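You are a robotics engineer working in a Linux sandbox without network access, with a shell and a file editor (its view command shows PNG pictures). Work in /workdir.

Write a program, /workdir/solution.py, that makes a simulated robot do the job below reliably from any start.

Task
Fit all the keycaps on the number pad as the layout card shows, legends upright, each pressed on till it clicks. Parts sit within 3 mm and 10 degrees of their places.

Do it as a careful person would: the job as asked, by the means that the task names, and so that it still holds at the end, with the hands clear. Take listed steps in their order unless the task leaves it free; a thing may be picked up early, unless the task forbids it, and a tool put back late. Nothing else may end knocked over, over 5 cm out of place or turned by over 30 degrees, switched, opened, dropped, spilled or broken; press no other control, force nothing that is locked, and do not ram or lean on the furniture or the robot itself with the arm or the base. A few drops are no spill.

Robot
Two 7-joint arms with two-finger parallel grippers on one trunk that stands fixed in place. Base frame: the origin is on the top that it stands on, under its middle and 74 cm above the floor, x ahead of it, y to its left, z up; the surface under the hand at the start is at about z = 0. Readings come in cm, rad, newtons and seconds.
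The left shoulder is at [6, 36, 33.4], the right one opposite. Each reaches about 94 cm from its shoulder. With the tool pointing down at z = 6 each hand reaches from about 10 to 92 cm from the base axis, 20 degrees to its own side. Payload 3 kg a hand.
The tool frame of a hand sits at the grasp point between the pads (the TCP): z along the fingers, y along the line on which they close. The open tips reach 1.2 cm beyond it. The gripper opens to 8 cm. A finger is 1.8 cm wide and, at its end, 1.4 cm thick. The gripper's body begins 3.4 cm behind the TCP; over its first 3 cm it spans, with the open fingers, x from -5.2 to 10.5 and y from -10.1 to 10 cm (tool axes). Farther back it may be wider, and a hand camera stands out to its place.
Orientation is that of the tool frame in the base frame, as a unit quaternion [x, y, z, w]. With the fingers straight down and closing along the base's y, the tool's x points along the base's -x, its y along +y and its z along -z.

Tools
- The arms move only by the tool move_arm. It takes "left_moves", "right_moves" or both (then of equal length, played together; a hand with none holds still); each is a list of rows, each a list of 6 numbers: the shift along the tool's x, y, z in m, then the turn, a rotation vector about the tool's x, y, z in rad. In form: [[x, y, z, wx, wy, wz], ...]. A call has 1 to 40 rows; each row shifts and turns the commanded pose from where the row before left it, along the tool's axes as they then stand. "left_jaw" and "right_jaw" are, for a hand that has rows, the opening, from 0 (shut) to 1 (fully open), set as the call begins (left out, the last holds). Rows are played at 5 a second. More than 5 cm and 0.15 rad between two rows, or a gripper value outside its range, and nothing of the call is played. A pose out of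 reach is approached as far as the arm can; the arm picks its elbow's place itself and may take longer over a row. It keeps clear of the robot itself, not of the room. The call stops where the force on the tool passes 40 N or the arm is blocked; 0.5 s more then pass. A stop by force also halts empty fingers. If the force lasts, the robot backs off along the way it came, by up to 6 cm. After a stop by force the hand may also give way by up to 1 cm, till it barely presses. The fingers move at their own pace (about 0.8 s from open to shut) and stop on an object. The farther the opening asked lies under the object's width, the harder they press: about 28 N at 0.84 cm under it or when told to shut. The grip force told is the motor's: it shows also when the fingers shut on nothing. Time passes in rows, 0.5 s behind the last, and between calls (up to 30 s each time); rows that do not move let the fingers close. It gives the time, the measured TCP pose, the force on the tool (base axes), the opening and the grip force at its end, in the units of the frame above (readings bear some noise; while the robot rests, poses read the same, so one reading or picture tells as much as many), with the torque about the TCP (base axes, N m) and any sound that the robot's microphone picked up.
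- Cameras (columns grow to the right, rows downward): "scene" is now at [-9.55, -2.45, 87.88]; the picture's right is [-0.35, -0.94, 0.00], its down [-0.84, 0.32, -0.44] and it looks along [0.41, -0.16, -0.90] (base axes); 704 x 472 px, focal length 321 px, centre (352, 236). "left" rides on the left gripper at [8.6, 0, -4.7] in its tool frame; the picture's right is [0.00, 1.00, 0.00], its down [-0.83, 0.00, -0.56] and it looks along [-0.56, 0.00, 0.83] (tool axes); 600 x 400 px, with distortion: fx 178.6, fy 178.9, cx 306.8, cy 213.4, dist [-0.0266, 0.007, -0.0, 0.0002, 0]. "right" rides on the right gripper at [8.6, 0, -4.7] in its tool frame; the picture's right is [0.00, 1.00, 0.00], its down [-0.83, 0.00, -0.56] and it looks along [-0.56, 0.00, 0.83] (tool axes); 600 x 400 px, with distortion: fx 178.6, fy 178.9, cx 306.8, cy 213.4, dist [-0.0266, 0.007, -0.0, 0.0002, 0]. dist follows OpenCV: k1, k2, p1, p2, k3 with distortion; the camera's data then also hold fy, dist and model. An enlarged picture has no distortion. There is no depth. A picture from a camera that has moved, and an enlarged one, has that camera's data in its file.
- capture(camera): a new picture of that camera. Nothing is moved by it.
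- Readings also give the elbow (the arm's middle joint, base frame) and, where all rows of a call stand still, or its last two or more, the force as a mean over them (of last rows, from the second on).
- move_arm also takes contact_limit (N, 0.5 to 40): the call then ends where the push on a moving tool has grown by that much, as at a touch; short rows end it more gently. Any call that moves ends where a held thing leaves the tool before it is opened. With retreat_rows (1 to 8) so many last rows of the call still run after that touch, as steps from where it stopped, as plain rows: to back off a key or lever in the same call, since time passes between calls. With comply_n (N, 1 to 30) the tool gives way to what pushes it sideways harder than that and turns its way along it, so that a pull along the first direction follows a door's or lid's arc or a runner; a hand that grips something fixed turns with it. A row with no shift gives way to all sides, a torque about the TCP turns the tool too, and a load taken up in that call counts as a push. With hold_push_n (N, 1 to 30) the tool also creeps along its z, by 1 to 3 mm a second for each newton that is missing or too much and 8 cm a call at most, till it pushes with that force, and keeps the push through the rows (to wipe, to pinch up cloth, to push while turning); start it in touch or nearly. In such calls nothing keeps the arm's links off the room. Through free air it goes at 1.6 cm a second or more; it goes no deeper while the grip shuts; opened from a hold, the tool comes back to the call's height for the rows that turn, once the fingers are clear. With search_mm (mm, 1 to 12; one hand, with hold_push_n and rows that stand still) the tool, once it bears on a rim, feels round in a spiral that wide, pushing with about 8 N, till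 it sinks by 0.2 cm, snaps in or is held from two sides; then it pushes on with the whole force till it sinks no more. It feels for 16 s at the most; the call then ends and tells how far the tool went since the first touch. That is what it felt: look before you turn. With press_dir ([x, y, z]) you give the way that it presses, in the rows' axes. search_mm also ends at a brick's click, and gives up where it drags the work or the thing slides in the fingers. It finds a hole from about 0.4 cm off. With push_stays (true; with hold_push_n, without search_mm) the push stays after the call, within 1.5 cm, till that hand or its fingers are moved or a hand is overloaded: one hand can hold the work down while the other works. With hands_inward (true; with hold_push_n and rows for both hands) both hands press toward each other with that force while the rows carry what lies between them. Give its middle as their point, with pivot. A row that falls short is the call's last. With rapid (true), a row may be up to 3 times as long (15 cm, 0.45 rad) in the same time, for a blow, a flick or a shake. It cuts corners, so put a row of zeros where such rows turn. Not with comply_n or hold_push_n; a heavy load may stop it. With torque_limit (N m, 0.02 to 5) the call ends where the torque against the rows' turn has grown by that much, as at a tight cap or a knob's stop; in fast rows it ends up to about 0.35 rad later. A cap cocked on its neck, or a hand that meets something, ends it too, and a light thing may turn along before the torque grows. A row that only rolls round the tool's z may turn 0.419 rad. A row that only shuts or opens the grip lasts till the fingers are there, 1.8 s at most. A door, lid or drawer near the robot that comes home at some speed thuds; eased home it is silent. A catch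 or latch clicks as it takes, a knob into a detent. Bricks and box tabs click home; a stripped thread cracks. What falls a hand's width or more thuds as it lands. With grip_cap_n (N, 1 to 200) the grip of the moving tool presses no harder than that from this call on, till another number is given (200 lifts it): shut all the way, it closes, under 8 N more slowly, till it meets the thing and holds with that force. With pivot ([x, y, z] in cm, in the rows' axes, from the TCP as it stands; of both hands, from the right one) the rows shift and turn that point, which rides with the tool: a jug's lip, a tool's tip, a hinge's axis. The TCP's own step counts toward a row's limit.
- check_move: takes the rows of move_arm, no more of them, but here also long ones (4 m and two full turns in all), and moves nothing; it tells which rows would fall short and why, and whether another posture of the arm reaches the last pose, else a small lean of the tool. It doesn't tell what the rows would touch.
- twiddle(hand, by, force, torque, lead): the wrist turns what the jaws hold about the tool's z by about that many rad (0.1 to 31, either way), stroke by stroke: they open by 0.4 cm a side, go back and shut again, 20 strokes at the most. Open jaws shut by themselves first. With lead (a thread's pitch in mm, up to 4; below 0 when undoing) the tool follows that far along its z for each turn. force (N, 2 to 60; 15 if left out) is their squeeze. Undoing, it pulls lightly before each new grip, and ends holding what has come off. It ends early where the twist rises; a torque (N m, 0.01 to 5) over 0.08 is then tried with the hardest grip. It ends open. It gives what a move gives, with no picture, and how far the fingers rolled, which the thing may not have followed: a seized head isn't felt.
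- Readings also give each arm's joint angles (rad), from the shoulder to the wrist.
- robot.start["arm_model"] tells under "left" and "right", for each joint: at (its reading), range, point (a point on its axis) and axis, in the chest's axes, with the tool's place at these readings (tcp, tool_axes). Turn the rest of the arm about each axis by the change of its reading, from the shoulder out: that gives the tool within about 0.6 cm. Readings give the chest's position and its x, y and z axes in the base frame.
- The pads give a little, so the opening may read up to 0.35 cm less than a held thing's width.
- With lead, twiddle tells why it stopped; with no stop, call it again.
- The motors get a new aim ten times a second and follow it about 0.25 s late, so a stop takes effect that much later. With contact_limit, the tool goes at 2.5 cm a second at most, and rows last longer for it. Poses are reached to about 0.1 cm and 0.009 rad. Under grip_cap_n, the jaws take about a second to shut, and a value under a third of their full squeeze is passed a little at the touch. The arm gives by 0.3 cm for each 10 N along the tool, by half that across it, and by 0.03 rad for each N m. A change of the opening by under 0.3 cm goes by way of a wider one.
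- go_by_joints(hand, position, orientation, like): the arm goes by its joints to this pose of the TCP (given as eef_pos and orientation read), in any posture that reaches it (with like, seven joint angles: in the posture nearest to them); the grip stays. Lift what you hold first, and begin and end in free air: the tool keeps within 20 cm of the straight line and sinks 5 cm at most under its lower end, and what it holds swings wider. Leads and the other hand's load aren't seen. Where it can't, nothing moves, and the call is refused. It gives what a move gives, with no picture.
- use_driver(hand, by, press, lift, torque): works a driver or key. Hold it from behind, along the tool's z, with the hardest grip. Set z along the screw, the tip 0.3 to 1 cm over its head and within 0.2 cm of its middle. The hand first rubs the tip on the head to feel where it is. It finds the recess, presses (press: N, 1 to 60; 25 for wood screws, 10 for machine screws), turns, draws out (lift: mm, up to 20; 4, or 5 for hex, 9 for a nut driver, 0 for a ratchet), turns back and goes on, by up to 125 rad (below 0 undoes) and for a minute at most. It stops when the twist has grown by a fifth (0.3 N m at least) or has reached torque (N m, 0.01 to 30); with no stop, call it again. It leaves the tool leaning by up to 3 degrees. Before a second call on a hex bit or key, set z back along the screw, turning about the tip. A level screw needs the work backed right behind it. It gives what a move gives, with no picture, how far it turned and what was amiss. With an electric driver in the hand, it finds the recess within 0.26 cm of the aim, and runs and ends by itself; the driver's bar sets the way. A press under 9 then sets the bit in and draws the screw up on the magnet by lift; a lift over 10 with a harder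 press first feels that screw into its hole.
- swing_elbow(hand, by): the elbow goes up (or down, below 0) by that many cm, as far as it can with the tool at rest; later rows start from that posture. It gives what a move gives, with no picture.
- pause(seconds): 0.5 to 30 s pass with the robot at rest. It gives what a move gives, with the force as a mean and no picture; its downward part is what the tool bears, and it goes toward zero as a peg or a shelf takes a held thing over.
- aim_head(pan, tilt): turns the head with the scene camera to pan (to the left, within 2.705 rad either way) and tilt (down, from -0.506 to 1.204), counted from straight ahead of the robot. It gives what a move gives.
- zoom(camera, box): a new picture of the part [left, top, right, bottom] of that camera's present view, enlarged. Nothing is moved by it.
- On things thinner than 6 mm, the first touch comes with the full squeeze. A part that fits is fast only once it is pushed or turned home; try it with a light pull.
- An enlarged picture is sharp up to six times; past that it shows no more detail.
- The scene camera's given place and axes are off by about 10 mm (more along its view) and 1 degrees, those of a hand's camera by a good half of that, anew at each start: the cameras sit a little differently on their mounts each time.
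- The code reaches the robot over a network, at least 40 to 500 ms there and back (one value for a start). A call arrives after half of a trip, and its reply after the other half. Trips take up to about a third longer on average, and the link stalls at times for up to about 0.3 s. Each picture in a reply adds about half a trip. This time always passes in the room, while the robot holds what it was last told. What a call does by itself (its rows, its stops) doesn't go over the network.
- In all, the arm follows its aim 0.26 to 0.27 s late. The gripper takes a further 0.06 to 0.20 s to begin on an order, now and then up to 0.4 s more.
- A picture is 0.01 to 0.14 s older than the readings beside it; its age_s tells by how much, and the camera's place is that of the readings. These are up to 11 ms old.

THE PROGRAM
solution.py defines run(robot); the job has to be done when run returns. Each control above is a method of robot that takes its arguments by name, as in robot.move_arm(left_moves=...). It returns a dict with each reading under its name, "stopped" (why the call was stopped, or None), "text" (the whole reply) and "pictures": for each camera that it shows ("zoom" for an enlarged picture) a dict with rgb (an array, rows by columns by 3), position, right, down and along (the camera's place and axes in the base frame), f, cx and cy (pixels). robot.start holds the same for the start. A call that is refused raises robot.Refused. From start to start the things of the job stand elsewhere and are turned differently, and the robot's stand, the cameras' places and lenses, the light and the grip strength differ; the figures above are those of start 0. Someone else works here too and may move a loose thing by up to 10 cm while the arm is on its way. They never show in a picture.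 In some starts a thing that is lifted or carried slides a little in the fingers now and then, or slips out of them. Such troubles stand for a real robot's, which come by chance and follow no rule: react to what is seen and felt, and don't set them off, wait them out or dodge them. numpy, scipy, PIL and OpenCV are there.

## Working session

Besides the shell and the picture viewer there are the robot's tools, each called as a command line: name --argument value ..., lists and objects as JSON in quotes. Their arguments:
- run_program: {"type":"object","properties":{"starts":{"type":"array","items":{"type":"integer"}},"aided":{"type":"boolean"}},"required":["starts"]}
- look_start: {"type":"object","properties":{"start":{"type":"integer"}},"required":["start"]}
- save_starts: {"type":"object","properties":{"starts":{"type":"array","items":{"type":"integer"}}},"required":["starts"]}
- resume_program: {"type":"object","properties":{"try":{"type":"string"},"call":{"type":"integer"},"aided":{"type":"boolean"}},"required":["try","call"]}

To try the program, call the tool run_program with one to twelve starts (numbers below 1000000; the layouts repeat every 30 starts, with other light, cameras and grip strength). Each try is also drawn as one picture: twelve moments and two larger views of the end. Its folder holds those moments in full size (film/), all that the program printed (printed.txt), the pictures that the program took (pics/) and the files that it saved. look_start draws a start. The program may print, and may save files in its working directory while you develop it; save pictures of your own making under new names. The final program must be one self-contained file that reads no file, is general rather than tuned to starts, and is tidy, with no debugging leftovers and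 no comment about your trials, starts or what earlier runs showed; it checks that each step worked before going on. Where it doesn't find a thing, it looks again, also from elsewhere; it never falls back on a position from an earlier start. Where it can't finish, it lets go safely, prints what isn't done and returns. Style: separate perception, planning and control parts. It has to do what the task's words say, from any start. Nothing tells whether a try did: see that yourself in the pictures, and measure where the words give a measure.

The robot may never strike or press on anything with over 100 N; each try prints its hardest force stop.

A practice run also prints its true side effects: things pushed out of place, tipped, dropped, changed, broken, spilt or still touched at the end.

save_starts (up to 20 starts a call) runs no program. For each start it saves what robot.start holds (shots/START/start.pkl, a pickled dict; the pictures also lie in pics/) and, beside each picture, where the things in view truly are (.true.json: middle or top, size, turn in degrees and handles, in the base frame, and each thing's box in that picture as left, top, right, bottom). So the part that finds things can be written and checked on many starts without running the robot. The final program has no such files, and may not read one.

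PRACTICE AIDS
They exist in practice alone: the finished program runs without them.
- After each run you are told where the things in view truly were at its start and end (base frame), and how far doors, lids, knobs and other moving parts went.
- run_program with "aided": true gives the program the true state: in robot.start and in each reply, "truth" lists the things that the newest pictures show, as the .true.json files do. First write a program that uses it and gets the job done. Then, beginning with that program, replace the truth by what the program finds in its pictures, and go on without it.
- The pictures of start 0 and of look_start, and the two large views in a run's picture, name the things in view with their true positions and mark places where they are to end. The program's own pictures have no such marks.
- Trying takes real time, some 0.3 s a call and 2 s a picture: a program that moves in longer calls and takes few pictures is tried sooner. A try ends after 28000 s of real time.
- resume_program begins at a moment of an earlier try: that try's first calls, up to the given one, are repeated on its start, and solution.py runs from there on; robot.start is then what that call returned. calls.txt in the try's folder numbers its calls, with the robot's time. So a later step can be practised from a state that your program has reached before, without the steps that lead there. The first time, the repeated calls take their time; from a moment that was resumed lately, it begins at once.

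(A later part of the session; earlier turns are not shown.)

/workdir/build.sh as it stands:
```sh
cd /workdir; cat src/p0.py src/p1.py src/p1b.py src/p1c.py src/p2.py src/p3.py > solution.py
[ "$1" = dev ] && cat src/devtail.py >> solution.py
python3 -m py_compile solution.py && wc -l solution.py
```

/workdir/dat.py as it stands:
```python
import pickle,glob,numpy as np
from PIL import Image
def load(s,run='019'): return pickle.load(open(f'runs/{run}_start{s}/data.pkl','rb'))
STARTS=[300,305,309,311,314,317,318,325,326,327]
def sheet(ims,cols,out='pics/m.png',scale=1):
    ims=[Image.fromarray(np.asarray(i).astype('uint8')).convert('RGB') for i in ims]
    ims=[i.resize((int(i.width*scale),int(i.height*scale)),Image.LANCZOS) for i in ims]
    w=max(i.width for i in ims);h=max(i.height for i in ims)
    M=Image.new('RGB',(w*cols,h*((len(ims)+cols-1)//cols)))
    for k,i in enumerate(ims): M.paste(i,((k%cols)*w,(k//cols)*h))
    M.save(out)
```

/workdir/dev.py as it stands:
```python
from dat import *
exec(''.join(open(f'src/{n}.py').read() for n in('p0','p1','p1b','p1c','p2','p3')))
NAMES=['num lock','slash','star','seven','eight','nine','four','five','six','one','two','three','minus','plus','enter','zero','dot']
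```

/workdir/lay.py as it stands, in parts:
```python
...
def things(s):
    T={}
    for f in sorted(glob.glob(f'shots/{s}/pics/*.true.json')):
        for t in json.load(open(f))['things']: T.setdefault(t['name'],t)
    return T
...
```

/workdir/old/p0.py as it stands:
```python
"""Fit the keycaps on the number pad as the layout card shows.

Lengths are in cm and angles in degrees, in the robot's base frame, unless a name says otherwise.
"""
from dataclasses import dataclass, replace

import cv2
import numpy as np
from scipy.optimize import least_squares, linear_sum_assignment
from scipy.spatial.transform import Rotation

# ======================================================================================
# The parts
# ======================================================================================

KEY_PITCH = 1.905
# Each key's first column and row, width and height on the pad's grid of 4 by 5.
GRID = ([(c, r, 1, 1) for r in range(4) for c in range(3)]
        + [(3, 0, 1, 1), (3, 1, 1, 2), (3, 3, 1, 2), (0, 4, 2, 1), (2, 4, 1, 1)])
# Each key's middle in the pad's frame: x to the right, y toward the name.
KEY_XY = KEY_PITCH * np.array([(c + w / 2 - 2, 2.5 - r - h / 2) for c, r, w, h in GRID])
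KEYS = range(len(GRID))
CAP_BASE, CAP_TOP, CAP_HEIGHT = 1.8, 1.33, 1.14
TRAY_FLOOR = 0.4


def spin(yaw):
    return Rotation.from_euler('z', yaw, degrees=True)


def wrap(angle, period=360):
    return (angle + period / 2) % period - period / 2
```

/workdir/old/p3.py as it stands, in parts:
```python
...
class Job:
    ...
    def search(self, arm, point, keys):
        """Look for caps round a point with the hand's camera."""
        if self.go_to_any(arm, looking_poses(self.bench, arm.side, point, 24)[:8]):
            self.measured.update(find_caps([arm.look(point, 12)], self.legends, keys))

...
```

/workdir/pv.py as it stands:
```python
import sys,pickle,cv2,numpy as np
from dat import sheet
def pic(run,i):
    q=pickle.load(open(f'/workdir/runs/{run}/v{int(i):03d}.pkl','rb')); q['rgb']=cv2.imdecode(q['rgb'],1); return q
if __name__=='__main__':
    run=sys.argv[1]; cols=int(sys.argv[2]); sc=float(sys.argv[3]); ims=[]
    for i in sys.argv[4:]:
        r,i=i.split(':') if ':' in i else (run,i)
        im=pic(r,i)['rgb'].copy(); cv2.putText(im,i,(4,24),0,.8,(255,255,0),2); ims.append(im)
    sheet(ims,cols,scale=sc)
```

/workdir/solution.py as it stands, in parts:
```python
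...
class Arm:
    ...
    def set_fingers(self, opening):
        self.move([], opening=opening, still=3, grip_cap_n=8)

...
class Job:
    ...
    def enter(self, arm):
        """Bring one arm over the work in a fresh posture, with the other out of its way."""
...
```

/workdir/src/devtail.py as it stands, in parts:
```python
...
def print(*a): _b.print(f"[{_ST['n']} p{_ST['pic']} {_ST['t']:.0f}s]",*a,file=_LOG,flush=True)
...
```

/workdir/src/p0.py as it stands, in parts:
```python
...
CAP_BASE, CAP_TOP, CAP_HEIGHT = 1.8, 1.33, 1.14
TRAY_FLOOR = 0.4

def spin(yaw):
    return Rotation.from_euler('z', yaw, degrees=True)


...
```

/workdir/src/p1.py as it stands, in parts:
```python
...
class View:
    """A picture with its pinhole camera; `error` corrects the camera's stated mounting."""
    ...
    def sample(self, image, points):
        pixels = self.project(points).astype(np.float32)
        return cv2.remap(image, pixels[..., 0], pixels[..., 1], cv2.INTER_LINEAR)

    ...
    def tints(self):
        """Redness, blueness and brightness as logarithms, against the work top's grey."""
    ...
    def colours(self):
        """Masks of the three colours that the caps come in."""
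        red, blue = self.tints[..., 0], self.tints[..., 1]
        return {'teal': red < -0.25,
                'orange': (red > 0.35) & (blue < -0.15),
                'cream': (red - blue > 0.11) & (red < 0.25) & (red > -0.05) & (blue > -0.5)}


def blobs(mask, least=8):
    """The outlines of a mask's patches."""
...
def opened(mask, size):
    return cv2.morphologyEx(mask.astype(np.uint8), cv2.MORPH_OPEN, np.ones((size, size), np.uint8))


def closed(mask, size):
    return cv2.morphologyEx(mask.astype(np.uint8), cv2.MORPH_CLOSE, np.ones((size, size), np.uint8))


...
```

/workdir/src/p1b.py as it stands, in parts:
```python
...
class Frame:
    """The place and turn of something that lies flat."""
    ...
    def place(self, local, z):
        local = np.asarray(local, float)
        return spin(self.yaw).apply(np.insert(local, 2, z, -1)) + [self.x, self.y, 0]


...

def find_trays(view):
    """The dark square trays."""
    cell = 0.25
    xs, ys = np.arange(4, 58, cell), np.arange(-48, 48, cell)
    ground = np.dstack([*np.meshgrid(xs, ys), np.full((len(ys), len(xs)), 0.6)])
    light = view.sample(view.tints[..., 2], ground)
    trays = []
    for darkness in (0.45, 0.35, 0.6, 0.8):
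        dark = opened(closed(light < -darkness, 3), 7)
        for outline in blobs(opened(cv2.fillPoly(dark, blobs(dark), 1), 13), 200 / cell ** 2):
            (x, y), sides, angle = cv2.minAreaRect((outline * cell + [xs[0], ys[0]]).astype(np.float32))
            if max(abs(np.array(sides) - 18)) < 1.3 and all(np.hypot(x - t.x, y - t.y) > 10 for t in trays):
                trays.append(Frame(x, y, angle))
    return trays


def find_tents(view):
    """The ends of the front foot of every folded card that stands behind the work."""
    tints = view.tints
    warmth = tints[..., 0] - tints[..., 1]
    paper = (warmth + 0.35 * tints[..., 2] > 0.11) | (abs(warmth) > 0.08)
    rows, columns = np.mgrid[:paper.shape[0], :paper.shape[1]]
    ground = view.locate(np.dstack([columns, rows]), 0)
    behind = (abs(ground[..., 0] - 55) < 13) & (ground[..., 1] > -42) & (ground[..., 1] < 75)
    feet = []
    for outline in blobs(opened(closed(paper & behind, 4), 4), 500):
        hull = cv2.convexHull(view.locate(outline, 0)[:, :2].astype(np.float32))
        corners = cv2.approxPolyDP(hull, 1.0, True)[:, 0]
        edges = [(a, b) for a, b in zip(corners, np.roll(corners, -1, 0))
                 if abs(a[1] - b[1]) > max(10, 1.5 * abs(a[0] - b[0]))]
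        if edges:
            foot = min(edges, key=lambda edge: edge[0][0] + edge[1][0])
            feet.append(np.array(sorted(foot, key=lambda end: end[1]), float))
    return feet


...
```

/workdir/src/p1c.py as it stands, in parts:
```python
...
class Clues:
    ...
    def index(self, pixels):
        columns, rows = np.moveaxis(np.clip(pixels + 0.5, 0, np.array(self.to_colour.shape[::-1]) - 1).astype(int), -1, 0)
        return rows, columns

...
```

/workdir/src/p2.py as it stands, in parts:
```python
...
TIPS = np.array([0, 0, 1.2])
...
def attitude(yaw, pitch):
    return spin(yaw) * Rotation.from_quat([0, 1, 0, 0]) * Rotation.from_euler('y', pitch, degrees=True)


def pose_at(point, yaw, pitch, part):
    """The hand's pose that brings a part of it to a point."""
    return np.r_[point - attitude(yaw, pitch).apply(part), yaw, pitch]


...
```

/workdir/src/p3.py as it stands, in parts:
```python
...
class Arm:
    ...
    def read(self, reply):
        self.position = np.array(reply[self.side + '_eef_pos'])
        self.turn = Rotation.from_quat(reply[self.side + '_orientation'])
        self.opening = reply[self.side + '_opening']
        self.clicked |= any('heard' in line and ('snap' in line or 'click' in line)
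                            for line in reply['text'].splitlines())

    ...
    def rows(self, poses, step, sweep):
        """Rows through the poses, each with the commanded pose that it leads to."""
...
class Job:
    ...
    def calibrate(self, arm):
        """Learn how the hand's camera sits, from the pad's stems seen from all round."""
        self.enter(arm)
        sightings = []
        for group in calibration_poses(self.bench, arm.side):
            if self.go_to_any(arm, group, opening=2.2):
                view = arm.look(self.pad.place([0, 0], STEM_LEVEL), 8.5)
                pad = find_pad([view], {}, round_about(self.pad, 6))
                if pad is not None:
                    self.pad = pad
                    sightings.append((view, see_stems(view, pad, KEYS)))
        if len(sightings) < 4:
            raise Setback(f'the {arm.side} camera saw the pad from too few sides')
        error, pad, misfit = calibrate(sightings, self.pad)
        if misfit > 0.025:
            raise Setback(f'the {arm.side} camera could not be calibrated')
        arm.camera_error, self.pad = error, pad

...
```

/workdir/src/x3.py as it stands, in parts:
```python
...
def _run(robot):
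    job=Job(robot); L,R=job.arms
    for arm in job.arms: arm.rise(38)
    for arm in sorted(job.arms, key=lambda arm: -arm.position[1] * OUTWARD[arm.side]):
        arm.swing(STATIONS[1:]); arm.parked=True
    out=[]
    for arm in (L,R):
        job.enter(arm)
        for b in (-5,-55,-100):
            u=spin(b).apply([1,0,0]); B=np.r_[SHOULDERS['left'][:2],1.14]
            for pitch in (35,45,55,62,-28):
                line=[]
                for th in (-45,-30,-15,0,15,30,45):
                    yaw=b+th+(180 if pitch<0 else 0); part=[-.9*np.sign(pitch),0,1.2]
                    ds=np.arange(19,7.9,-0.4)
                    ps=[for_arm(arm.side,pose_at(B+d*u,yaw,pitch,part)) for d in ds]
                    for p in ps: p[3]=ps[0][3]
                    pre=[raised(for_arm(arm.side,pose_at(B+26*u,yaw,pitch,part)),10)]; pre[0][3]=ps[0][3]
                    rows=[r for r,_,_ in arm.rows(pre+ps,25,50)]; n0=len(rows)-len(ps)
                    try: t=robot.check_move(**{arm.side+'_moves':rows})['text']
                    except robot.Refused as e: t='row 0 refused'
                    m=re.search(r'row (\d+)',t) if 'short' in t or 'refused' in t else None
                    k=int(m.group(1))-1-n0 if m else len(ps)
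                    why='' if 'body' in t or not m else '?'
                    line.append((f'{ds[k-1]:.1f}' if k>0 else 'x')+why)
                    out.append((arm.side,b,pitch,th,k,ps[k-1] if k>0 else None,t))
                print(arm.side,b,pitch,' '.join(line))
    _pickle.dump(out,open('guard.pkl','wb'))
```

```bash
cd /workdir; for s in 5 9; do cut -d']' -f2- runs/028_start$s/log.txt | sed 's/np.float64//g; s/, None//g; s/\[None\]//' | cut -c1-190; done
```

```text
   enter right
 four [ 17.2 -15.4   0. ] plus [24.7 -1.7  0.4]
 !! setback: the right arm fell short
     lower 5 False pinch 0.23 F [0.1, -0.7, 0.0] 
 four pitch 15 px -0.19 lev -0.2 askew 0 len False cap 8 | open 1.66 1.66 1.66 F [0.6, -0.1, 0.6] 5.3 | moved [-0.1, 0.0, 0.1] tilt 1 
     lower 3 False pinch 0.57 F [-1.0, 0.2, -0.3] 
     lower 5 False pinch 0.36 F [-0.2, -0.1, 0.2] 
 four pitch 15 px -0.7 lev -0.15 askew 0 len False cap 8 | open 1.63 1.63 1.63 F [-0.2, 1.1, -0.3] 6.5 | moved [0.0, -0.1, -0.0] tilt 0 
     lower 3 False pinch 0.39 F [0.2, -0.4, 0.4] 
     lower 5 False pinch 0.81 F [0.1, 0.2, -0.2] 
 four pitch 15 px -0.7 lev 0.17 askew 0 len False cap 8 | open 1.42 1.42 1.42 F [-0.5, 0.1, 0.4] 6.8 | moved [0.0, 0.0, -0.1] tilt 0 
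     lower 3 False pinch 0.71 F [-1.0, 1.3, -0.2] 
 !! setback: the right arm fell short
 !! setback: the right arm fell short
     lower 5 False pinch 0.36 F [-0.3, 0.0, 0.6] 
 four pitch 25 px -0.7 lev -0.15 askew 0 len False cap 8 | open 1.62 1.62 1.62 F [0.5, -0.9, -0.1] 5.9 | moved [-0.1, 0.1, -0.0] tilt 1 
     lower 3 False pinch 0.43 F [-1.4, 0.3, -0.9] 
 !! setback: the right arm fell short
     lower 5 False pinch 0.54 F [-0.8, 0.0, -0.4] 
 four pitch 15 px -0.7 lev -0.15 askew 30 len False cap 8 | open 1.59 1.59 1.59 F [0.4, 0.7, -0.3] 5.1 | moved [0.1, 0.3, 0.1] tilt 1 
     lower 3 False pinch 0.56 F [0.1, -1.1, 0.7] 
     lower 5 False pinch 0.32 F [0.5, 0.3, 0.1] 
 four pitch 15 px -0.7 lev -0.15 askew 45 len False cap 8 | open 2.17 2.17 2.17 F [0.2, 0.2, 0.7] 6.0 | moved [0.1, -0.1, -0.1] tilt 0 
     lower 3 False pinch 0.52 F [0.0, 0.1, -0.2] 
     lower 5 False pinch 0.53 F [0.0, -0.4, 0.3] 
 four pitch 25 px -0.7 lev -0.15 askew 15 len False cap 8 | open 1.63 1.63 1.63 F [-0.1, -0.2, -0.4] 7.2 | moved [0.0, -0.2, -0.0] tilt 2 
     lower 3 False pinch 0.37 F [-0.1, 0.0, -0.2] 
 !! setback: the right arm fell short
     lower 5 False pinch 0.84 F [-0.1, 0.3, 0.3] 
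 plus pitch 15 px -0.7 lev -0.15 askew 0 len True cap 8 | open 3.89 3.38 3.38 F [0.4, 1.3, 1.0] 5.9 | moved [0.1, 0.1, -0.3] tilt 5 
     lower 3 True pinch 1.17 F [-0.1, 0.0, -0.1] 
     lower 5 False pinch 1.12 F [0.2, 0.0, 0.6] 
 plus pitch 15 px -0.7 lev 0.17 askew 0 len True cap 8 | open 3.3 3.3 3.3 F [0.1, 0.1, 0.1] 6.8 | moved [0.1, 0.0, 0.0] tilt 0 
     lower 3 False pinch 1.19 F [-0.1, 0.3, -0.6] 
     lower 5 False pinch 1.39 F [0.1, 0.0, -0.3] 
 plus pitch -14 px 0.7 lev -0.15 askew 0 len True cap 8 | open 3.91 3.24 3.24 F [-0.5, 0.1, 4.0] 4.8 | moved [0.1, 0.1, -0.7] tilt 0 
     lower 3 True pinch 1.61 F [0.1, -0.4, -0.3] 
     lower 5 False pinch 0.7 F [-0.8, -0.2, 0.0] 
 plus pitch 15 px -0.7 lev -0.15 askew 0 len False cap 8 | open 1.59 1.59 1.59 F [-0.3, 0.0, -0.5] 7.7 | moved [0.1, 0.1, 0.0] tilt 0 
     lower 3 False pinch 0.82 F [-0.3, -0.7, 0.1] 
     lower 5 True pinch 1.0 F [-0.6, -0.8, 0.8] 
 plus pitch 15 px -0.7 lev -0.15 askew 15 len True cap 8 | open 3.66 3.64 3.64 F [-1.1, -2.2, 7.4] 6.3 | moved [0.0, 0.0, 0.1] tilt 3 
     lower 3 True pinch 0.99 F [-0.1, 0.4, 0.7] 
     lower 5 False pinch 0.9 F [-0.4, -0.1, 0.2] 
 plus pitch 25 px -0.7 lev -0.15 askew 15 len False cap 8 | open 1.66 1.66 1.66 F [0.4, -0.2, 0.4] 7.0 | moved [0.0, 0.0, 0.0] tilt 3 
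     lower 3 True pinch 0.97 F [-0.3, -0.6, -0.4] 
     lower 5 False pinch 1.1 F [0.7, -0.1, 0.5] 
 !! STOP stopped in row 5 (right hand): the held thing left the tool; the commanded pose is now the
 plus pitch 0 px 0 lev -0.2 askew 0 len True cap 8 | open 3.37 1.98 0.0 F [0.0, -0.6, 2.6] 6.2 | moved [0.0, 0.1, -4.2] tilt 0 [None, 'stopped in row 5 (right hand):']
     lower 3 True pinch 1.58 F [-0.9, 0.2, 1.1] 
     lower 2 True pinch 1.3 F [-0.6, 0.3, 0.3] 
 drag four 42 0 2 45 z 1.16 [-0.6, 0.3, 0.3] [-0.3, 0.5, 0.6] finger [-0.79, 2.86, -0.2] cap [-0.3, 0.8, 0.0] 0 0 None
     lower 2 True pinch 1.29 F [-0.7, -0.5, 1.2] 
 drag four 42 0 3 225 z 1.18 [-0.7, -0.5, 1.2] [-0.5, -0.3, 0.4] finger [0.78, -2.94, -0.14] cap [0.5, -1.5, 0.0] 0 0 None
     lower 2 True pinch 1.31 F [0.4, 0.7, 0.7] 
 drag four 42 0.3 2 -45 z 1.17 [0.4, 0.7, 0.7] [0.2, 0.5, -0.5] finger [2.89, 0.83, -0.11] cap [0.9, 0.3, 0.0] 0 0 None
     lower 2 True pinch 1.3 F [0.4, -0.1, 1.2] 
 drag four 42 0.3 2 135 z 1.16 [0.4, -0.1, 1.2] [-0.2, -0.3, -0.2] finger [-2.95, -0.73, -0.33] cap [-0.3, -0.1, 0.0] 0 0 None
     lower 2 True pinch 1.29 F [0.4, 0.4, 0.5] 
 drag four 42 0.4 3 0 z 1.16 [0.4, 0.4, 0.5] [-0.6, 0.0, -0.7] finger [1.54, 2.56, -0.35] cap [0.5, 0.7, 0.0] 0 0 None
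     lower 2 True pinch 1.33 F [0.8, 0.2, 0.1] 
 drag four 42 0 1.5 180 z 1.17 [0.8, 0.2, 0.1] [-0.1, 0.4, 0.7] finger [-1.52, -2.59, -0.17] cap [-0.2, -0.5, 0.0] 0 0 None
     lower 2 True pinch 1.73 F [-1.3, 0.0, 0.9] 
 drag plus 42 0 2 45 z 1.57 [-1.3, 0.0, 0.9] [-0.4, -0.1, 1.0] finger [-0.87, 2.84, -0.11] cap [-0.1, 0.0, 0.0] -2 0 None
     lower 2 True pinch 1.67 F [-0.3, 0.4, 0.3] 
 drag plus 42 0.3 2 225 z 1.57 [-0.3, 0.4, 0.3] [-0.1, -0.7, -0.7] finger [0.68, -2.85, -0.16] cap [0.1, -0.2, 0.0] 0 0 None
 real 529
   enter right
 four [ 16.2 -11.6   0. ] enter [17.   5.1  0. ]
     lower 5 False pinch 0.36 F [0.6, 0.0, 0.7] 
 four pitch 0 px 0 lev -0.2 askew 0 len False cap 8 | open 1.62 1.62 1.62 F [-0.1, 0.1, -0.1] 7.5 | moved [-0.1, -0.1, 0.1] tilt 0 
     lower 3 True pinch 0.39 F [0.1, 0.3, -0.4] 
     lower 5 False pinch 0.24 F [0.1, 0.1, -0.9] 
 !! STOP stopped in row 3 (right hand): the held thing left the tool; the commanded pose is now the
 four pitch 15 px -0.19 lev -0.2 askew 0 len False cap 8 | open 1.61 1.32 0.01 F [-1.3, 0.3, 2.2] 6.2 | moved [-0.1, -0.2, -4.0] tilt 0 [None, 'stopped in row 3 (right hand):']
 !! STOP stopped in row 3 (right hand): the force on the tool passed its limit at 40 N (the reading
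 !! setback: the right arm was stopped in row 3 (right hand): the force on the tool passed its limit at 40 N (the
     lower 5 False pinch 0.39 F [-0.5, -0.6, -0.2] 
 four pitch 15 px -0.7 lev -0.15 askew 0 len False cap 8 | open 1.59 1.59 1.6 F [0.3, -0.8, -0.4] 7.2 | moved [0.1, -0.1, -0.0] tilt 0 
     lower 3 True pinch 0.4 F [0.3, -0.3, -0.9] 
     lower 5 False pinch 0.79 F [-0.7, 0.8, -0.2] 
 four pitch 15 px -0.7 lev 0.17 askew 0 len False cap 8 | open 1.43 1.43 1.43 F [-0.4, -0.5, -0.2] 6.1 | moved [0.1, -0.1, -0.0] tilt 0 
     lower 3 False pinch 0.74 F [0.0, -0.2, 0.5] 
 !! setback: the right arm fell short
 !! setback: the right arm fell short
     lower 5 False pinch 0.48 F [0.1, 0.4, -0.1] 
 four pitch 25 px -0.7 lev -0.15 askew 0 len False cap 8 | open 1.63 1.63 1.63 F [0.5, -0.2, -0.2] 7.3 | moved [0.0, 0.1, -0.0] tilt 1 
     lower 3 False pinch 0.38 F [-0.8, 0.2, 0.0] 
     lower 5 False pinch 0.78 F [0.1, -0.4, 0.3] 
 !! STOP stopped in row 4 (right hand): the held thing left the tool; the commanded pose is now the
 four pitch 0 px 0 lev 0.17 askew 0 len False cap 8 | open 1.37 0.0 0.0 F [0.7, 0.3, 3.6] 7.6 | moved [0.1, 0.0, -4.0] tilt 0 [None, 'stopped in row 4 (right hand):']
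     lower 3 True pinch 1.18 F [0.0, -0.4, -0.7] 
     lower 5 False pinch 0.46 F [0.3, -0.4, 0.4] 
 four pitch 15 px -0.7 lev -0.15 askew 30 len False cap 8 | open 1.61 1.61 1.6 F [0.3, 0.0, 0.1] 7.8 | moved [0.3, 0.3, -0.0] tilt 1 
     lower 3 True pinch 0.46 F [-0.4, 0.2, 0.5] 
     lower 5 False pinch 0.46 F [0.7, 0.0, 0.2] 
 four pitch 15 px -0.7 lev -0.15 askew 45 len False cap 8 | open 2.11 2.12 2.12 F [-1.3, -1.7, 5.5] 7.0 | moved [0.0, -0.1, -0.1] tilt 0 
     lower 3 True pinch 0.51 F [0.1, -0.7, 0.2] 
     lower 5 False pinch 0.43 F [0.0, -0.4, -1.0] 
 four pitch 25 px -0.7 lev -0.15 askew 15 len False cap 8 | open 1.61 1.61 1.61 F [-0.4, -0.2, -0.2] 7.2 | moved [-0.1, -0.1, 0.1] tilt 2 
     lower 3 False pinch 0.45 F [0.4, 0.3, -0.4] 
     lower 5 False pinch 0.27 F [0.1, 0.0, 0.0] 
 !! STOP stopped in row 3 (right hand): the held thing left the tool; the commanded pose is now the
 four pitch 0 px 0 lev -0.2 askew 0 len False cap 5 | open 1.6 1.32 0.0 F [0.2, 0.8, 2.5] 4.3 | moved [0.0, 0.0, -4.0] tilt 0 [None, 'stopped in row 3 (right hand):']
 !! STOP stopped in row 3 (right hand): the force on the tool passed its limit at 40 N (the reading
 !! setback: the right arm was stopped in row 3 (right hand): the force on the tool passed its limit at 40 N (the
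     lower 5 False pinch 0.39 F [-0.6, 0.3, 0.4] 
 enter pitch 15 px -0.7 lev -0.15 askew 0 len True cap 8 | open 3.49 3.49 3.49 F [0.7, -1.0, 0.3] 7.4 | moved [-0.1, 0.0, -0.1] tilt 0 
     lower 3 True pinch 0.38 F [-0.3, -0.6, 0.9] 
     lower 5 False pinch 0.69 F [-0.2, 0.6, 0.4] 
 enter pitch 15 px -0.7 lev 0.17 askew 0 len True cap 8 | open 3.32 3.32 3.32 F [1.0, 0.3, 0.1] 6.8 | moved [-0.1, 0.0, -0.0] tilt 0 
     lower 3 True pinch 0.69 F [0.2, 0.3, 0.2] 
     lower 5 False pinch 0.77 F [0.1, 0.4, -0.7] 
 enter pitch -14 px 0.7 lev -0.15 askew 0 len True cap 8 | open 3.5 3.5 3.5 F [0.0, -0.2, 1.1] 7.0 | moved [-0.1, -0.1, -0.0] tilt 0 
     lower 3 False pinch 0.87 F [0.0, 1.0, -0.5] 
     lower 5 False pinch 0.42 F [0.1, 0.2, 0.7] 
 enter pitch 15 px -0.7 lev -0.15 askew 0 len False cap 8 | open 1.6 1.6 1.6 F [0.2, 0.5, -0.2] 6.9 | moved [0.0, -0.1, -0.0] tilt 1 
     lower 3 False pinch 0.42 F [-0.2, 0.4, -0.2] 
     lower 5 False pinch 0.4 F [-0.1, -0.1, -0.1] 
 enter pitch 15 px -0.7 lev -0.15 askew 15 len True cap 8 | open 3.71 3.71 3.71 F [-0.4, -0.4, 0.4] 7.0 | moved [0.0, 0.0, -0.0] tilt 0 
     lower 3 True pinch 0.39 F [-0.1, -0.8, -0.2] 
     lower 5 False pinch 0.31 F [-0.4, -0.6, 0.2] 
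 enter pitch 25 px -0.7 lev -0.15 askew 15 len False cap 8 | open 1.64 1.64 1.64 F [-1.2, -0.2, 0.7] 6.8 | moved [-0.1, 0.0, -0.0] tilt 0 
     lower 3 False pinch 0.5 F [-0.4, 0.2, 0.7] 
     lower 5 False pinch 0.38 F [0.4, 0.1, -0.8] 
 !! STOP stopped in row 3 (right hand): the held thing left the tool; the commanded pose is now the
 enter pitch 0 px 0 lev -0.2 askew 0 len True cap 8 | open 3.47 3.22 2.04 F [0.4, 0.1, 2.9] 6.6 | moved [0.0, -0.1, -4.0] tilt 0 [None, 'stopped in row 3 (right hand):']
 !! STOP stopped in row 3 (right hand): the force on the tool passed its limit at 40 N (the reading
 !! setback: the right arm was stopped in row 3 (right hand): the force on the tool passed its limit at 40 N (the
     lower 2 True pinch 1.31 F [-0.4, 0.1, -0.1] 
 drag four 42 0 2 45 z 1.16 [-0.4, 0.1, -0.1] [-0.3, 0.2, 0.2] finger [-0.61, 2.3, -0.13] cap [-0.1, 0.5, 0.0] 0 0 None
     lower 2 True pinch 1.3 F [-0.5, 0.4, 1.3] 
 drag four 42 0 3 225 z 1.18 [-0.5, 0.4, 1.3] [0.3, 1.3, 3.2] finger [0.83, -2.78, -0.09] cap [0.2, -0.5, 0.0] 0 0 None
     lower 2 True pinch 1.28 F [-1.0, 1.1, 0.4] 
 drag four 42 0.3 2 -45 z 1.15 [-1.0, 1.1, 0.4] [-0.4, -0.6, -0.3] finger [2.82, 0.73, -0.35] cap [0.7, 0.2, 0.0] 0 0 None
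     lower 2 True pinch 1.32 F [0.4, 0.8, -0.6] 
 drag four 42 0.3 2 135 z 1.16 [0.4, 0.8, -0.6] [0.3, -0.5, 0.1] finger [-1.51, -0.34, 0.0] cap [-0.5, -0.2, 0.0] 0 0 None
     lower 2 True pinch 1.3 F [0.0, -0.5, 0.7] 
 drag four 42 0.4 3 0 z 1.16 [0.0, -0.5, 0.7] [-0.5, 0.5, -0.1] finger [1.51, 2.58, -0.58] cap [0.3, 0.5, 0.0] 0 0 None
     lower 2 True pinch 1.25 F [0.2, 0.1, 0.3] 
 drag four 42 0 1.5 180 z 1.15 [0.2, 0.1, 0.3] [0.0, 0.6, 0.6] finger [-1.55, -2.55, 0.06] cap [-0.4, -0.7, 0.0] 0 0 None
     lower 2 True pinch 1.3 F [-0.4, -0.3, 0.6] 
 drag enter 42 0 2 45 z 1.18 [-0.4, -0.3, 0.6] [1.0, -0.2, 2.6] finger [-0.73, 2.87, -0.03] cap [-0.3, 1.6, 0.0] -1 0 None
     lower 2 True pinch 1.29 F [0.0, 0.8, 0.3] 
 drag enter 42 0.3 2 225 z 1.17 [0.0, 0.8, 0.3] [-0.7, -0.3, 3.2] finger [0.77, -2.86, -0.03] cap [0.4, -1.7, 0.0] 0 0 None
 real 554
```

```bash
cd /workdir; cat > v18.py <<'E'
from dev import *
import re
o=[r for r in pickle.load(open('runs/027_start17/guard.pkl','rb')) if r[4]>0 and 'body' in r[6] and not(r[0]=='left' and r[2]<0)]
R_=np.array([attitude(*r[5][3:]).as_matrix() for r in o]); P=np.array([r[5][:3] for r in o]); U=np.array([spin(r[1]).apply([1,0,0]) for r in o])
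def gap(x,P):
    pts=np.array([[0,0,x[0]],[x[1],x[2],x[3]],[x[1],-x[2],x[3]],[0,x[4],x[5]],[0,-x[4],x[5]]]); rad=x[[6,7,7,8,8]]
    W=P[:,None]+pts@R_.transpose(0,2,1)
    return (np.linalg.norm(W[...,:2]-[6+x[9],36],axis=2)-rad).min(1)
x0=np.array([-6.1,8.6,1.5,-6.3,8,-6,15.8,12.1,13,-.5])
def res(x): return np.r_[gap(x,P-0.2*U),0.03*(x-x0)]
f=least_squares(res,x0,loss='soft_l1',f_scale=.15); print(f.x.round(2),np.abs(res(f.x)[:len(o)]).mean().round(3),np.sort(res(f.x)[:len(o)]).round(2)[[0,1,2,3,-4,-3,-2,-1]])
for s in (0,1,5,9,14,17):
    L=open(f'runs/026_start{s}/log.txt').read().replace('np.float64','').splitlines(); rows={}
    yaw=float(re.findall(r'yaw=\(([-\d.]+)',[l for l in L if 'calibrated' in l][0])[0])
    for i,l in enumerate(L):
        if '] seat ' in l: side=l.split('] seat ')[1].split()[0]; tw=int(re.search(r'tilt \d+ \((\d+),',l).group(1))
        if ' shows ' in l and ' held ' in L[i-1] and 'err' in l:
            m=re.search(r'shows \w+ ([-\d.]+) (\[.*?\]) \(.err., (\[.*?\])',l); sc=float(m.group(1))
            if sc>.6: rows.setdefault(side,[]).append(np.r_[spin(-yaw-tw).apply(eval(m.group(2)))[:2],spin(-yaw-tw).apply(eval(m.group(3)))])
    for side,r in rows.items():
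        r=np.array(r); m=np.median(r,0); print(s,side,len(r),'median',m.round(2),'sd',r.std(0).round(2))
        for q in r:
            if abs(q-m).max()>.15: print('     ',(q-m).round(2))
E
python3 v18.py
```

```text
[-8.16  9.96  1.46 -4.35  5.1  -0.13 16.96  9.81 11.44 -0.43] 0.17 [-0.75 -0.62 -0.57 -0.49  0.35  0.36  0.44  0.48]
0 right 13 median [ 0.06 -0.12  0.01  0.01 -0.01] sd [0.11 0.06 0.09 0.03 0.03]
      [ 0.03 -0.04 -0.16 -0.04  0.06]
      [ 0.18  0.09 -0.22  0.04  0.03]
      [-0.22  0.09  0.    0.03  0.03]
      [-0.22  0.09  0.02  0.    0.03]
      [ 0.06  0.   -0.17 -0.03  0.  ]
0 left 6 median [-0.01 -0.06 -0.01  0.   -0.02] sd [0.05 0.02 0.03 0.03 0.03]
1 right 15 median [ 0.06  0.03 -0.09  0.    0.01] sd [0.08 0.08 0.07 0.03 0.07]
      [-0.18  0.03 -0.03 -0.06  0.18]
      [ 0.03 -0.18 -0.1  -0.03 -0.01]
      [-0.12 -0.15 -0.09  0.01  0.17]
      [-0.   -0.15 -0.04  0.05 -0.07]
      [ 0.03 -0.15  0.05 -0.03 -0.01]
      [ 0.    0.06  0.18  0.02 -0.06]
1 left 3 median [ 0.03 -0.09  0.02  0.02  0.01] sd [0.05 0.04 0.07 0.03 0.02]
5 right 10 median [ 0.05 -0.   -0.05 -0.01 -0.01] sd [0.06 0.02 0.05 0.03 0.04]
5 left 4 median [-0.03 -0.05 -0.02  0.02  0.01] sd [0.02 0.02 0.06 0.01 0.03]
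9 right 18 median [0.09 0.03 0.05 0.01 0.  ] sd [0.09 0.07 0.08 0.03 0.04]
      [-0.03 -0.   -0.16  0.08 -0.05]
      [ 0.09  0.09 -0.18 -0.    0.04]
      [-0.3   0.    0.03  0.02  0.02]
9 left 18 median [ 0.06 -0.   -0.02 -0.02 -0.03] sd [0.04 0.05 0.03 0.03 0.04]
14 right 17 median [ 0.03 -0.09 -0.06  0.   -0.04] sd [0.09 0.08 0.07 0.03 0.03]
      [-0.18  0.    0.2  -0.05  0.  ]
      [-0.12  0.18  0.09 -0.06  0.  ]
      [ 0.12  0.18 -0.07  0.01 -0.01]
      [ 0.21 -0.   -0.03  0.    0.05]
      [-0.03  0.18 -0.08  0.04  0.03]
14 left 1 median [-0.03 -0.03 -0.01 -0.03 -0.01] sd [0. 0. 0. 0. 0.]
17 right 26 median [ 0.06 -0.06  0.06 -0.   -0.02] sd [0.08 0.08 0.47 1.97 1.5 ]
      [ 0.24  0.06 -0.18 -0.02 -0.04]
      [ 0.09 -0.12 -0.16 -0.02  0.  ]
      [ 0.09 -0.06 -0.15 -0.02 -0.06]
      [-0.09  0.18  0.04  0.03 -0.08]
      [ 0.03  0.06  1.79 -7.42  5.6 ]
      [-0.03  0.03  1.7  -7.39  5.6 ]
17 left 11 median [ 0.06 -0.03  0.   -0.07  0.04] sd [0.02 0.03 6.53 3.81 2.58]
      [ -0.03   0.   -13.5   -3.46   5.24]
      [  0.     0.03   3.46 -13.18   5.13]
      [  0.    -0.   -12.9   -3.23   5.09]
      [  0.    -0.   -12.75  -3.41   5.12]
      [ -0.03   0.   -12.46  -4.35   5.11]
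```

```bash
cd /workdir; cat > v19.py <<'E'
from dev import *
o=[r for r in pickle.load(open('runs/027_start17/guard.pkl','rb')) if r[4]>0 and 'body' in r[6] and not(r[0]=='left' and r[2]<0)]
D=[(r[5]-np.r_[0.2*spin(r[1]).apply([1,0,0]),0,0],r[:4]) for r in o]
B=np.array([6,36,.7]); u=spin(-55).apply([1,0,0])
for d,yaw,p in((16,0,0),(13.9,180,-18),(18.1,180,15),(16.9,0,25)): D+=[(pose_at(B+d*u,-55+yaw,p,TIPS),('old',d,yaw,p))]*2
R_=np.array([attitude(*r[0][3:]).as_matrix() for r in D]); P=np.array([r[0][:3] for r in D])
def gap(x):
    pts=np.array([[0,0,x[0]],[x[1],x[2],x[3]],[x[1],-x[2],x[3]],[0,x[4],x[5]],[0,-x[4],x[5]]]); rad=x[[6,7,7,8,8]]
    W=P[:,None]+pts@R_.transpose(0,2,1)
    return (np.linalg.norm(W[...,:2]-[6+x[9],36],axis=2)-rad)
best=None; rng=np.random.default_rng(0)
x0=np.array([-6.1,8.6,1.5,-6.3,7,-5,15.8,12.1,13,-.5])
for k in range(30):
    f=least_squares(lambda x:np.r_[gap(x).min(1),0.03*(x-x0)],x0+rng.normal(size=10)*.8,loss='soft_l1',f_scale=.2)
    if best is None or f.cost<best.cost: best=f
g=gap(best.x); r=g.min(1); print(best.x.round(2),abs(r).mean().round(3))
for i in np.argsort(r)[[0,1,2,3,4,5,-6,-5,-4,-3,-2,-1]]: print(D[i][1],r[i].round(2),g[i].argmin())
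print(r[-8::2].round(2))
E
python3 v19.py
```

```text
[-6.52 10.98  1.93 -3.21  5.08 -0.17 16.33  8.29 11.47 -0.43] 0.232
('old', 16, 0, 0) -2.79 2
('old', 16, 0, 0) -2.79 2
('left', -5, 55, 30) -0.75 3
('left', -5, 55, 45) -0.62 3
('left', -5, 62, 30) -0.57 3
('left', -5, 45, 45) -0.5 3
('right', -5, 62, -15) 0.35 4
('right', -55, 62, 15) 0.36 3
('right', -55, 55, 45) 0.44 3
('right', -5, 62, -30) 0.49 4
('old', 16.9, 0, 25) 0.9 2
('old', 16.9, 0, 25) 0.9 2
[-2.79  0.21  0.02  0.9 ]
```

```bash
cd /workdir; python3 - <<'E'
s=open('src/x3.py').read()
s=s.replace("job.enter(arm)\n","job.enter(arm); arm.set_fingers(2.9)\n").replace("for b in (-5,-55,-100):","for b in ((-5,-55,-100) if arm is L else (-20,-80)):")
s=s.replace("(35,45,55,62,-28)","((40,48,55) if arm is L else (48,55,-28,-14,15))").replace("np.arange(19,7.9,-0.4)","np.arange(16.0 if abs(pitch)>20 else 20,7.9,-0.2 if abs(pitch)>20 else -.3)[:32]")
s=s.replace("B+26*u,yaw,pitch,part)),10)]","B+17*u+[6,0,0],yaw,pitch,part)),6)]").replace("1.14]","0.74]").replace("(-45,-30,-15,0,15,30,45)","(-60,-45,-30,-15,0,15,30,45,60)")
open('src/x3.py','w').write(s)
E
sh build.sh dev; cat src/x3.py >> solution.py
```

```text
1697 solution.py
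```

run_program --starts '[17]'

```text
start 17: the program ran to its end; ended at 95 s after 192 calls; force stops 0; side effects: none; picture: runs/029_start17/film.png
truly, at the start (base frame, cm): number pad middle [27.8, 3.5, 1.1], turned -90.0 degrees; num lock keycap middle [17.8, 35.8, 0.6], turned 34.0 degrees; slash keycap middle [45.0, 30.2, 0.6], turned -85.0 degrees; star keycap middle [18.9, -24.5, 0.6], turned 11.0 degrees; minus keycap middle [38.2, 3.9, 0.6], turned -136.0 degrees; seven keycap middle [33.4, -17.5, 1.0], turned -173.0 degrees; nine keycap middle [42.9, 19.1, 0.6], turned 159.0 degrees; plus keycap middle [15.4, -3.4, 0.6], turned 14.0 degrees; six keycap middle [13.3, 7.1, 0.6], turned 58.0 degrees; one keycap middle [40.0, 13.0, 0.6], turned -169.0 degrees; two keycap middle [42.3, 2.7, 0.6], turned -13.0 degrees; three keycap middle [36.5, 24.7, 1.0], turned 77.0 degrees; enter keycap middle [26.3, 18.9, 1.0], turned -96.0 degrees; zero keycap middle [23.3, -12.6, 1.0], turned -86.0 degrees; dot keycap middle [33.5, 34.1, 0.6], turned -9.0 degrees; layout card middle [56.3, 5.9, 13.3], turned -92.0 degrees
truly, at the end (base frame, cm): number pad middle [27.8, 3.5, 1.1], turned -90.0 degrees; num lock keycap middle [17.8, 35.8, 0.6], turned 34.0 degrees; slash keycap middle [45.0, 30.2, 0.6], turned -85.0 degrees; star keycap middle [18.9, -24.5, 0.6], turned 11.0 degrees; minus keycap middle [38.2, 3.9, 0.6], turned -136.0 degrees; seven keycap middle [33.4, -17.5, 1.0], turned -173.0 degrees; nine keycap middle [42.9, 19.1, 0.6], turned 159.0 degrees; plus keycap middle [15.4, -3.4, 0.6], turned 14.0 degrees; four keycap middle [31.8, -25.0, 0.6], turned 43.0 degrees; five keycap middle [22.9, 13.1, 1.0], turned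 -114.0 degrees; six keycap middle [13.3, 7.1, 0.6], turned 58.0 degrees; one keycap middle [40.0, 13.0, 0.6], turned -169.0 degrees; two keycap middle [42.3, 2.7, 0.6], turned -13.0 degrees; three keycap middle [36.5, 24.7, 1.0], turned 77.0 degrees; enter keycap middle [26.3, 18.9, 1.0], turned -96.0 degrees; zero keycap middle [23.3, -12.6, 1.0], turned -86.0 degrees
0 events; [192 p0 75s] right -80 15 x x 18.5 x x x x 16.4 18.8
[192 p0 75s] real 236
```

```bash
cd /workdir; cut -d']' -f2 runs/029_start17/log.txt
```

```text
   enter left
 left -5 40 x 13.4 14.0 14.2 14.2 14.2 14.2 13.6 15.2
 left -5 48 15.0 12.4 12.6 12.6 12.4 12.6 12.8 12.6 14.2
 left -5 55 14.4 11.6 11.4 11.2 11.0 11.2 11.4 11.6 13.2
 left -55 40 15.8 13.8 14.4 14.6 14.4 14.6 14.4 13.8 15.8
 left -55 48 14.8 12.8 13.0 13.0 12.8 13.0 13.0 12.8 15.0
 left -55 55 14.0 11.8 11.8 11.6 11.2 11.6 11.8 11.8 14.2
 left -100 40 x? x 14.2 x x 14.2 14.0 13.4 x
 left -100 48 x x x x x 12.8 12.8 12.4 15.2
 left -100 55 x x x x x x 11.6 11.6 14.4
   enter right
 right -20 48 15.6 12.8 13.0 13.0 12.8 13.0 13.0 x? x?
 right -20 55 15.0 12.2 11.8 11.6 11.4 11.6 x? x? x?
 right -20 -28 x 14.8 13.6 13.4 13.0 13.4 13.6 14.0 x
 right -20 -14 18.8 16.4 15.2 15.2 14.9 15.2 15.2 15.8 18.5
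 right -20 15 18.8 16.4 18.2 19.7 19.7 19.7 18.5 16.4 18.2
 right -80 48 x x x 13.0 12.8 13.0 13.0 12.8 15.4
 right -80 55 x x x x? 11.4 11.6 11.8 12.2 14.8
 right -80 -28 x 15.2 13.4 13.4 13.0 13.4 13.6 14.8 x
 right -80 -14 x 16.4 15.2 15.2 14.9 15.2 15.2 16.4 18.8
 right -80 15 x x 18.5 x x x x 16.4 18.8
 real 236
```

```bash
cd /workdir; cat > v19.py <<'E'
from dev import *
D=[]
for run,op,st in(('027',8,.4),('029',2.9,.2)):
    for r in pickle.load(open(f'runs/{run}_start17/guard.pkl','rb')):
        if r[4]>0 and 'body' in r[6] and not(r[0]=='left' and r[2]<0):
            s=st if abs(r[2])>20 else .3
            D.append((r[5]-np.r_[s/2*spin(r[1]).apply([1,0,0]),0,0],r[:4],op))
R_=np.array([attitude(*r[0][3:]).as_matrix() for r in D]); P=np.array([r[0][:3] for r in D]); O=np.array([r[2] for r in D])
def gap(x):
    pts=np.array([[0,0,x[0]],[x[1],x[2],x[3]],[x[1],-x[2],x[3]],[0,x[4],x[5]],[0,-x[4],x[5]],[0,x[11],x[12]],[0,-x[11],x[12]]]); rad=x[[6,7,7,8,8,13,13]]
    pts=np.repeat(pts[None],len(O),0); pts[:,5,1]+=O/2; pts[:,6,1]-=O/2
    W=P[:,None]+pts@R_.transpose(0,2,1)
    return (np.linalg.norm(W[...,:2]-[6+x[9],36+x[10]],axis=2)-rad)
best=None; rng=np.random.default_rng(0)
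x0=np.array([-6.1,8.6,1.5,-6.3,7,-5,15.8,12.1,13,-.5,0,1,-.2,11.4])
for k in range(20):
    f=least_squares(lambda x:np.r_[gap(x).min(1),0.02*(x-x0),3*x[10]],x0+rng.normal(size=14)*.6,loss='soft_l1',f_scale=.1)
    if best is None or f.cost<best.cost: best=f
g=gap(best.x); r=g.min(1); print(best.x.round(2),abs(r).mean().round(3),np.bincount(g.argmin(1)))
for i in np.argsort(r)[[0,1,2,3,4,5,-6,-5,-4,-3,-2,-1]]: print(D[i][1:],r[i].round(2),g[i].argmin())
for b in(-5,-20,-55,-80,-100): print(b,np.median([q for q,d in zip(r,D) if d[1][1]==b]).round(2))
E
python3 v19.py
```

```text
[-6.29  9.62  0.95 -5.52  8.43 -5.28 15.1   9.82 11.8   0.55 -0.7   1.11
  1.25  9.21] 0.13 [31 60 58 20 16 25 27]
(('left', -55, 55, 45), 2.9) -0.5 5
(('left', -5, 55, -45), 2.9) -0.49 6
(('left', -55, 55, -45), 2.9) -0.48 6
(('left', -100, 55, 45), 2.9) -0.47 5
(('right', -55, -28, 0), 8) -0.47 0
(('left', -5, 35, 0), 8) -0.39 2
(('right', -55, 55, 45), 8) 0.43 5
(('right', -20, 15, -30), 2.9) 0.45 2
(('right', -20, 15, 0), 2.9) 0.56 2
(('right', -20, 15, 15), 2.9) 0.62 1
(('right', -20, 15, -15), 2.9) 0.73 2
(('right', -80, -28, -45), 2.9) 0.95 3
-5 -0.06
-20 0.09
-55 -0.02
-80 0.06
-100 -0.07
```

```bash
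cd /workdir; cat >> v19.py <<'E'
print()
keep=O<5; R_,P,O=R_[keep],P[keep],O[keep]; D=[d for d,k in zip(D,keep) if k]
def full(y): return np.array([y[0],y[1],y[2],y[3],y[4],y[5],y[6],y[7],y[8],0,0,1.1,y[9],y[10]])
y0=x0[[0,1,2,3,4,5,6,7,8,12,13]]; best=None
for k in range(20):
    f=least_squares(lambda y:np.r_[gap(full(y)).min(1),0.02*(y-y0)],y0+rng.normal(size=11)*.6,loss='soft_l1',f_scale=.1)
    if best is None or f.cost<best.cost: best=f
g=gap(full(best.x)); r=g.min(1); print(best.x.round(2),abs(r).mean().round(3),np.bincount(g.argmin(1)))
for i in np.argsort(r)[[0,1,2,3,4,5,-6,-5,-4,-3,-2,-1]]: print(D[i][1:],r[i].round(2),g[i].argmin())
for b in(-5,-20,-55,-80,-100): print(b,np.median([q for q,d in zip(r,D) if d[1][1]==b]).round(2))
E
python3 v19.py | tail -19
```

```text
[-6.29  9.86  0.52 -6.33  8.4  -5.47 15.89 11.11 12.67  4.29  7.72] 0.18 [20 35 28 19 15  8  6]
(('left', -5, 55, 60), 2.9) -0.79 3
(('left', -5, 48, 60), 2.9) -0.64 3
(('left', -5, 40, 60), 2.9) -0.58 3
(('right', -20, -14, 45), 2.9) -0.56 4
(('left', -100, 40, 15), 2.9) -0.43 1
(('left', -5, 40, -15), 2.9) -0.43 2
(('right', -80, 55, 60), 2.9) 0.37 3
(('right', -20, 55, -45), 2.9) 0.43 6
(('right', -80, 55, 45), 2.9) 0.43 5
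(('right', -20, 48, -60), 2.9) 0.44 4
(('right', -20, 55, -60), 2.9) 0.53 4
(('right', -80, -28, -45), 2.9) 0.55 3
-5 -0.29
-20 0.07
-55 0.03
-80 0.07
-100 -0.15
```

```bash
cd /workdir; python3 - <<'E'
s=open('src/p1b.py').read()
a=s.index('def find_trays'); b=s.index('def find_tents')
s=s[:a]+'''def rectangles(view, masks):
    """The pose and the sides of each large, oblong patch that one of the masks covers on the work top."""
    cell = 0.25
    xs, ys = np.arange(4, 58, cell), np.arange(-66, 66, cell)
    ground = np.dstack([*np.meshgrid(xs, ys), np.full((len(ys), len(xs)), 0.6)])
    for mask in masks:
        patches = opened(closed(view.sample(mask.astype(np.float32), ground) > 0.5, 3), 3)
        for outline in blobs(opened(cv2.fillPoly(patches, blobs(patches), 1), 13), 50 / cell ** 2):
            (x, y), sides, angle = cv2.minAreaRect((outline * cell + [xs[0], ys[0]]).astype(np.float32))
            if cv2.contourArea(outline) * cell ** 2 > 0.75 * np.prod(sides):
                yield Frame(x, y, angle), np.array(sides)


def find_flat_things(view, pad):
    """The dark square trays; and the boards with another job's parts on them, each with its sides."""
    dark = [opened(view.tints[..., 2] < -darkness, 3) for darkness in (0.45, 0.35, 0.6, 0.8, 0.25)]
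    found = list(rectangles(view, dark + [view.colours()['cream']]))
    trays, boards = [], []
    for frame, sides in sorted(found, key=lambda patch: abs(patch[1] - TRAY_SIDE).max() > 1.3):
        if all(np.hypot(frame.x - other.x, frame.y - other.y) > 8 for other in trays + [pad] + [b for b, _ in boards]):
            if abs(sides - TRAY_SIDE).max() <= 1.3:
                trays.append(frame)
            elif 20 < frame.x < 48 and sides.min() < TRAY_SIDE - 2 and sides.max() < 25:
                boards.append((frame, sides))
    return trays, boards


'''+s[b:]
open('src/p1b.py','w').write(s)
s=open('src/p0.py').read()
s=s.replace("TRAY_FLOOR = 0.4","TRAY_SIDE, TRAY_FLOOR = 18.0, 0.4")
open('src/p0.py','w').write(s)
E
cat > v17.py <<'E'
from dev import *
from pv import pic
import lay
ims=[]; W=[]
for s in (0,1,5,9,14,17):
    vs=[View(pic(f'026_start{s}',i)) for i in range(1,8)]
    W.append((s,[v for v in vs if v.f<400 and v.position[2]>70][-1]))
d=load(300); print({k:type(v) for k,v in d.items()})
for s in STARTS:
    W.append((s,View(load(s)['wide'])))
for s,v in W:
    p=lay.things(s%30)['number pad']['centre']
    tr,bo=find_flat_things(v,Frame(p[0],p[1],0))
    xs,ys=np.arange(60,5,-0.33),np.arange(66,-50,-0.33)
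    g=np.dstack([*np.meshgrid(xs,ys,indexing='ij'),np.full((len(xs),len(ys)),.6)])
    im=v.sample(v.rgb,g).copy()
    for (f,sd),c in [((t,np.array([18,18.])),(0,255,0)) for t in tr]+[(b,(255,0,0)) for b in bo]:
        q=f.place(np.array([[1,1],[1,-1],[-1,-1],[-1,1]])*sd/2,0); cv2.polylines(im,[np.int32(np.c_[(66-q[:,1])/.33,(60-q[:,0])/.33]+.5)],True,c)
    cv2.putText(im,str(s),(3,150),0,.6,(255,255,0),2)
    print(s,len(tr),[(round(b.x),round(b.y),*np.round(sd,1).tolist()) for b,sd in bo]); ims.append(im)
sheet(ims,4)
E
python3 v17.py
```

```text
Traceback (most recent call last):
  File "/workdir/v17.py", line 8, in <module>
    d=load(300); print({k:type(v) for k,v in d.items()})
                                             ^^^^^^^
AttributeError: 'tuple' object has no attribute 'items'
```

```bash
cd /workdir; head -12 v15.py | cut -c1-200
```

```text
from dev import *
import time,lay
for s in STARTS:
    D,T=load(s)
    if s==300: print([(d[0],d[1]) for d in D][:20])
    wide=View(D[0][2]); tents=find_tents(wide); trays=find_trays(wide)
    T0=lay.things(s%30); T0.update(T)
    p=T0['number pad']; pad=Pad(*p['centre'][:2],p['yaw'])
    caps={}
    for k,n in enumerate(NAMES):
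        t=T0.get(n+' keycap')
        if t: caps[k]=Cap(k,np.array(t['centre'])-[0,0,.6],spin(t['yaw']),(1,1))
```

```bash
cd /workdir; sed -i "/^d=load(300)/d; s/View(load(s)\['wide'\])/View(load(s)[0][0][2])/" v17.py; python3 v17.py
```

```text
0 2 [(42, 32, 18.8, 13.2)]
1 2 [(43, 43, 19.2, 13.2)]
5 2 [(39, 49, 18.8, 4.2)]
9 2 [(40, 43, 12.5, 18.7)]
14 2 [(43, 47, 19.2, 13.2)]
17 2 [(43, 41, 19.0, 13.2)]
300 2 [(42, 31, 13.3, 18.7)]
305 2 [(38, 48, 18.5, 4.5)]
309 2 [(39, 43, 17.8, 3.2)]
311 2 [(43, 50, 13.2, 19.2)]
314 2 [(40, 50, 19.5, 13.0)]
317 2 [(41, 47, 19.2, 12.5)]
318 2 [(42, 43, 19.2, 13.2)]
325 2 [(42, 42, 19.5, 13.5)]
326 2 [(42, 41, 18.8, 13.0)]
327 2 [(36, 33, 18.0, 3.5)]
```

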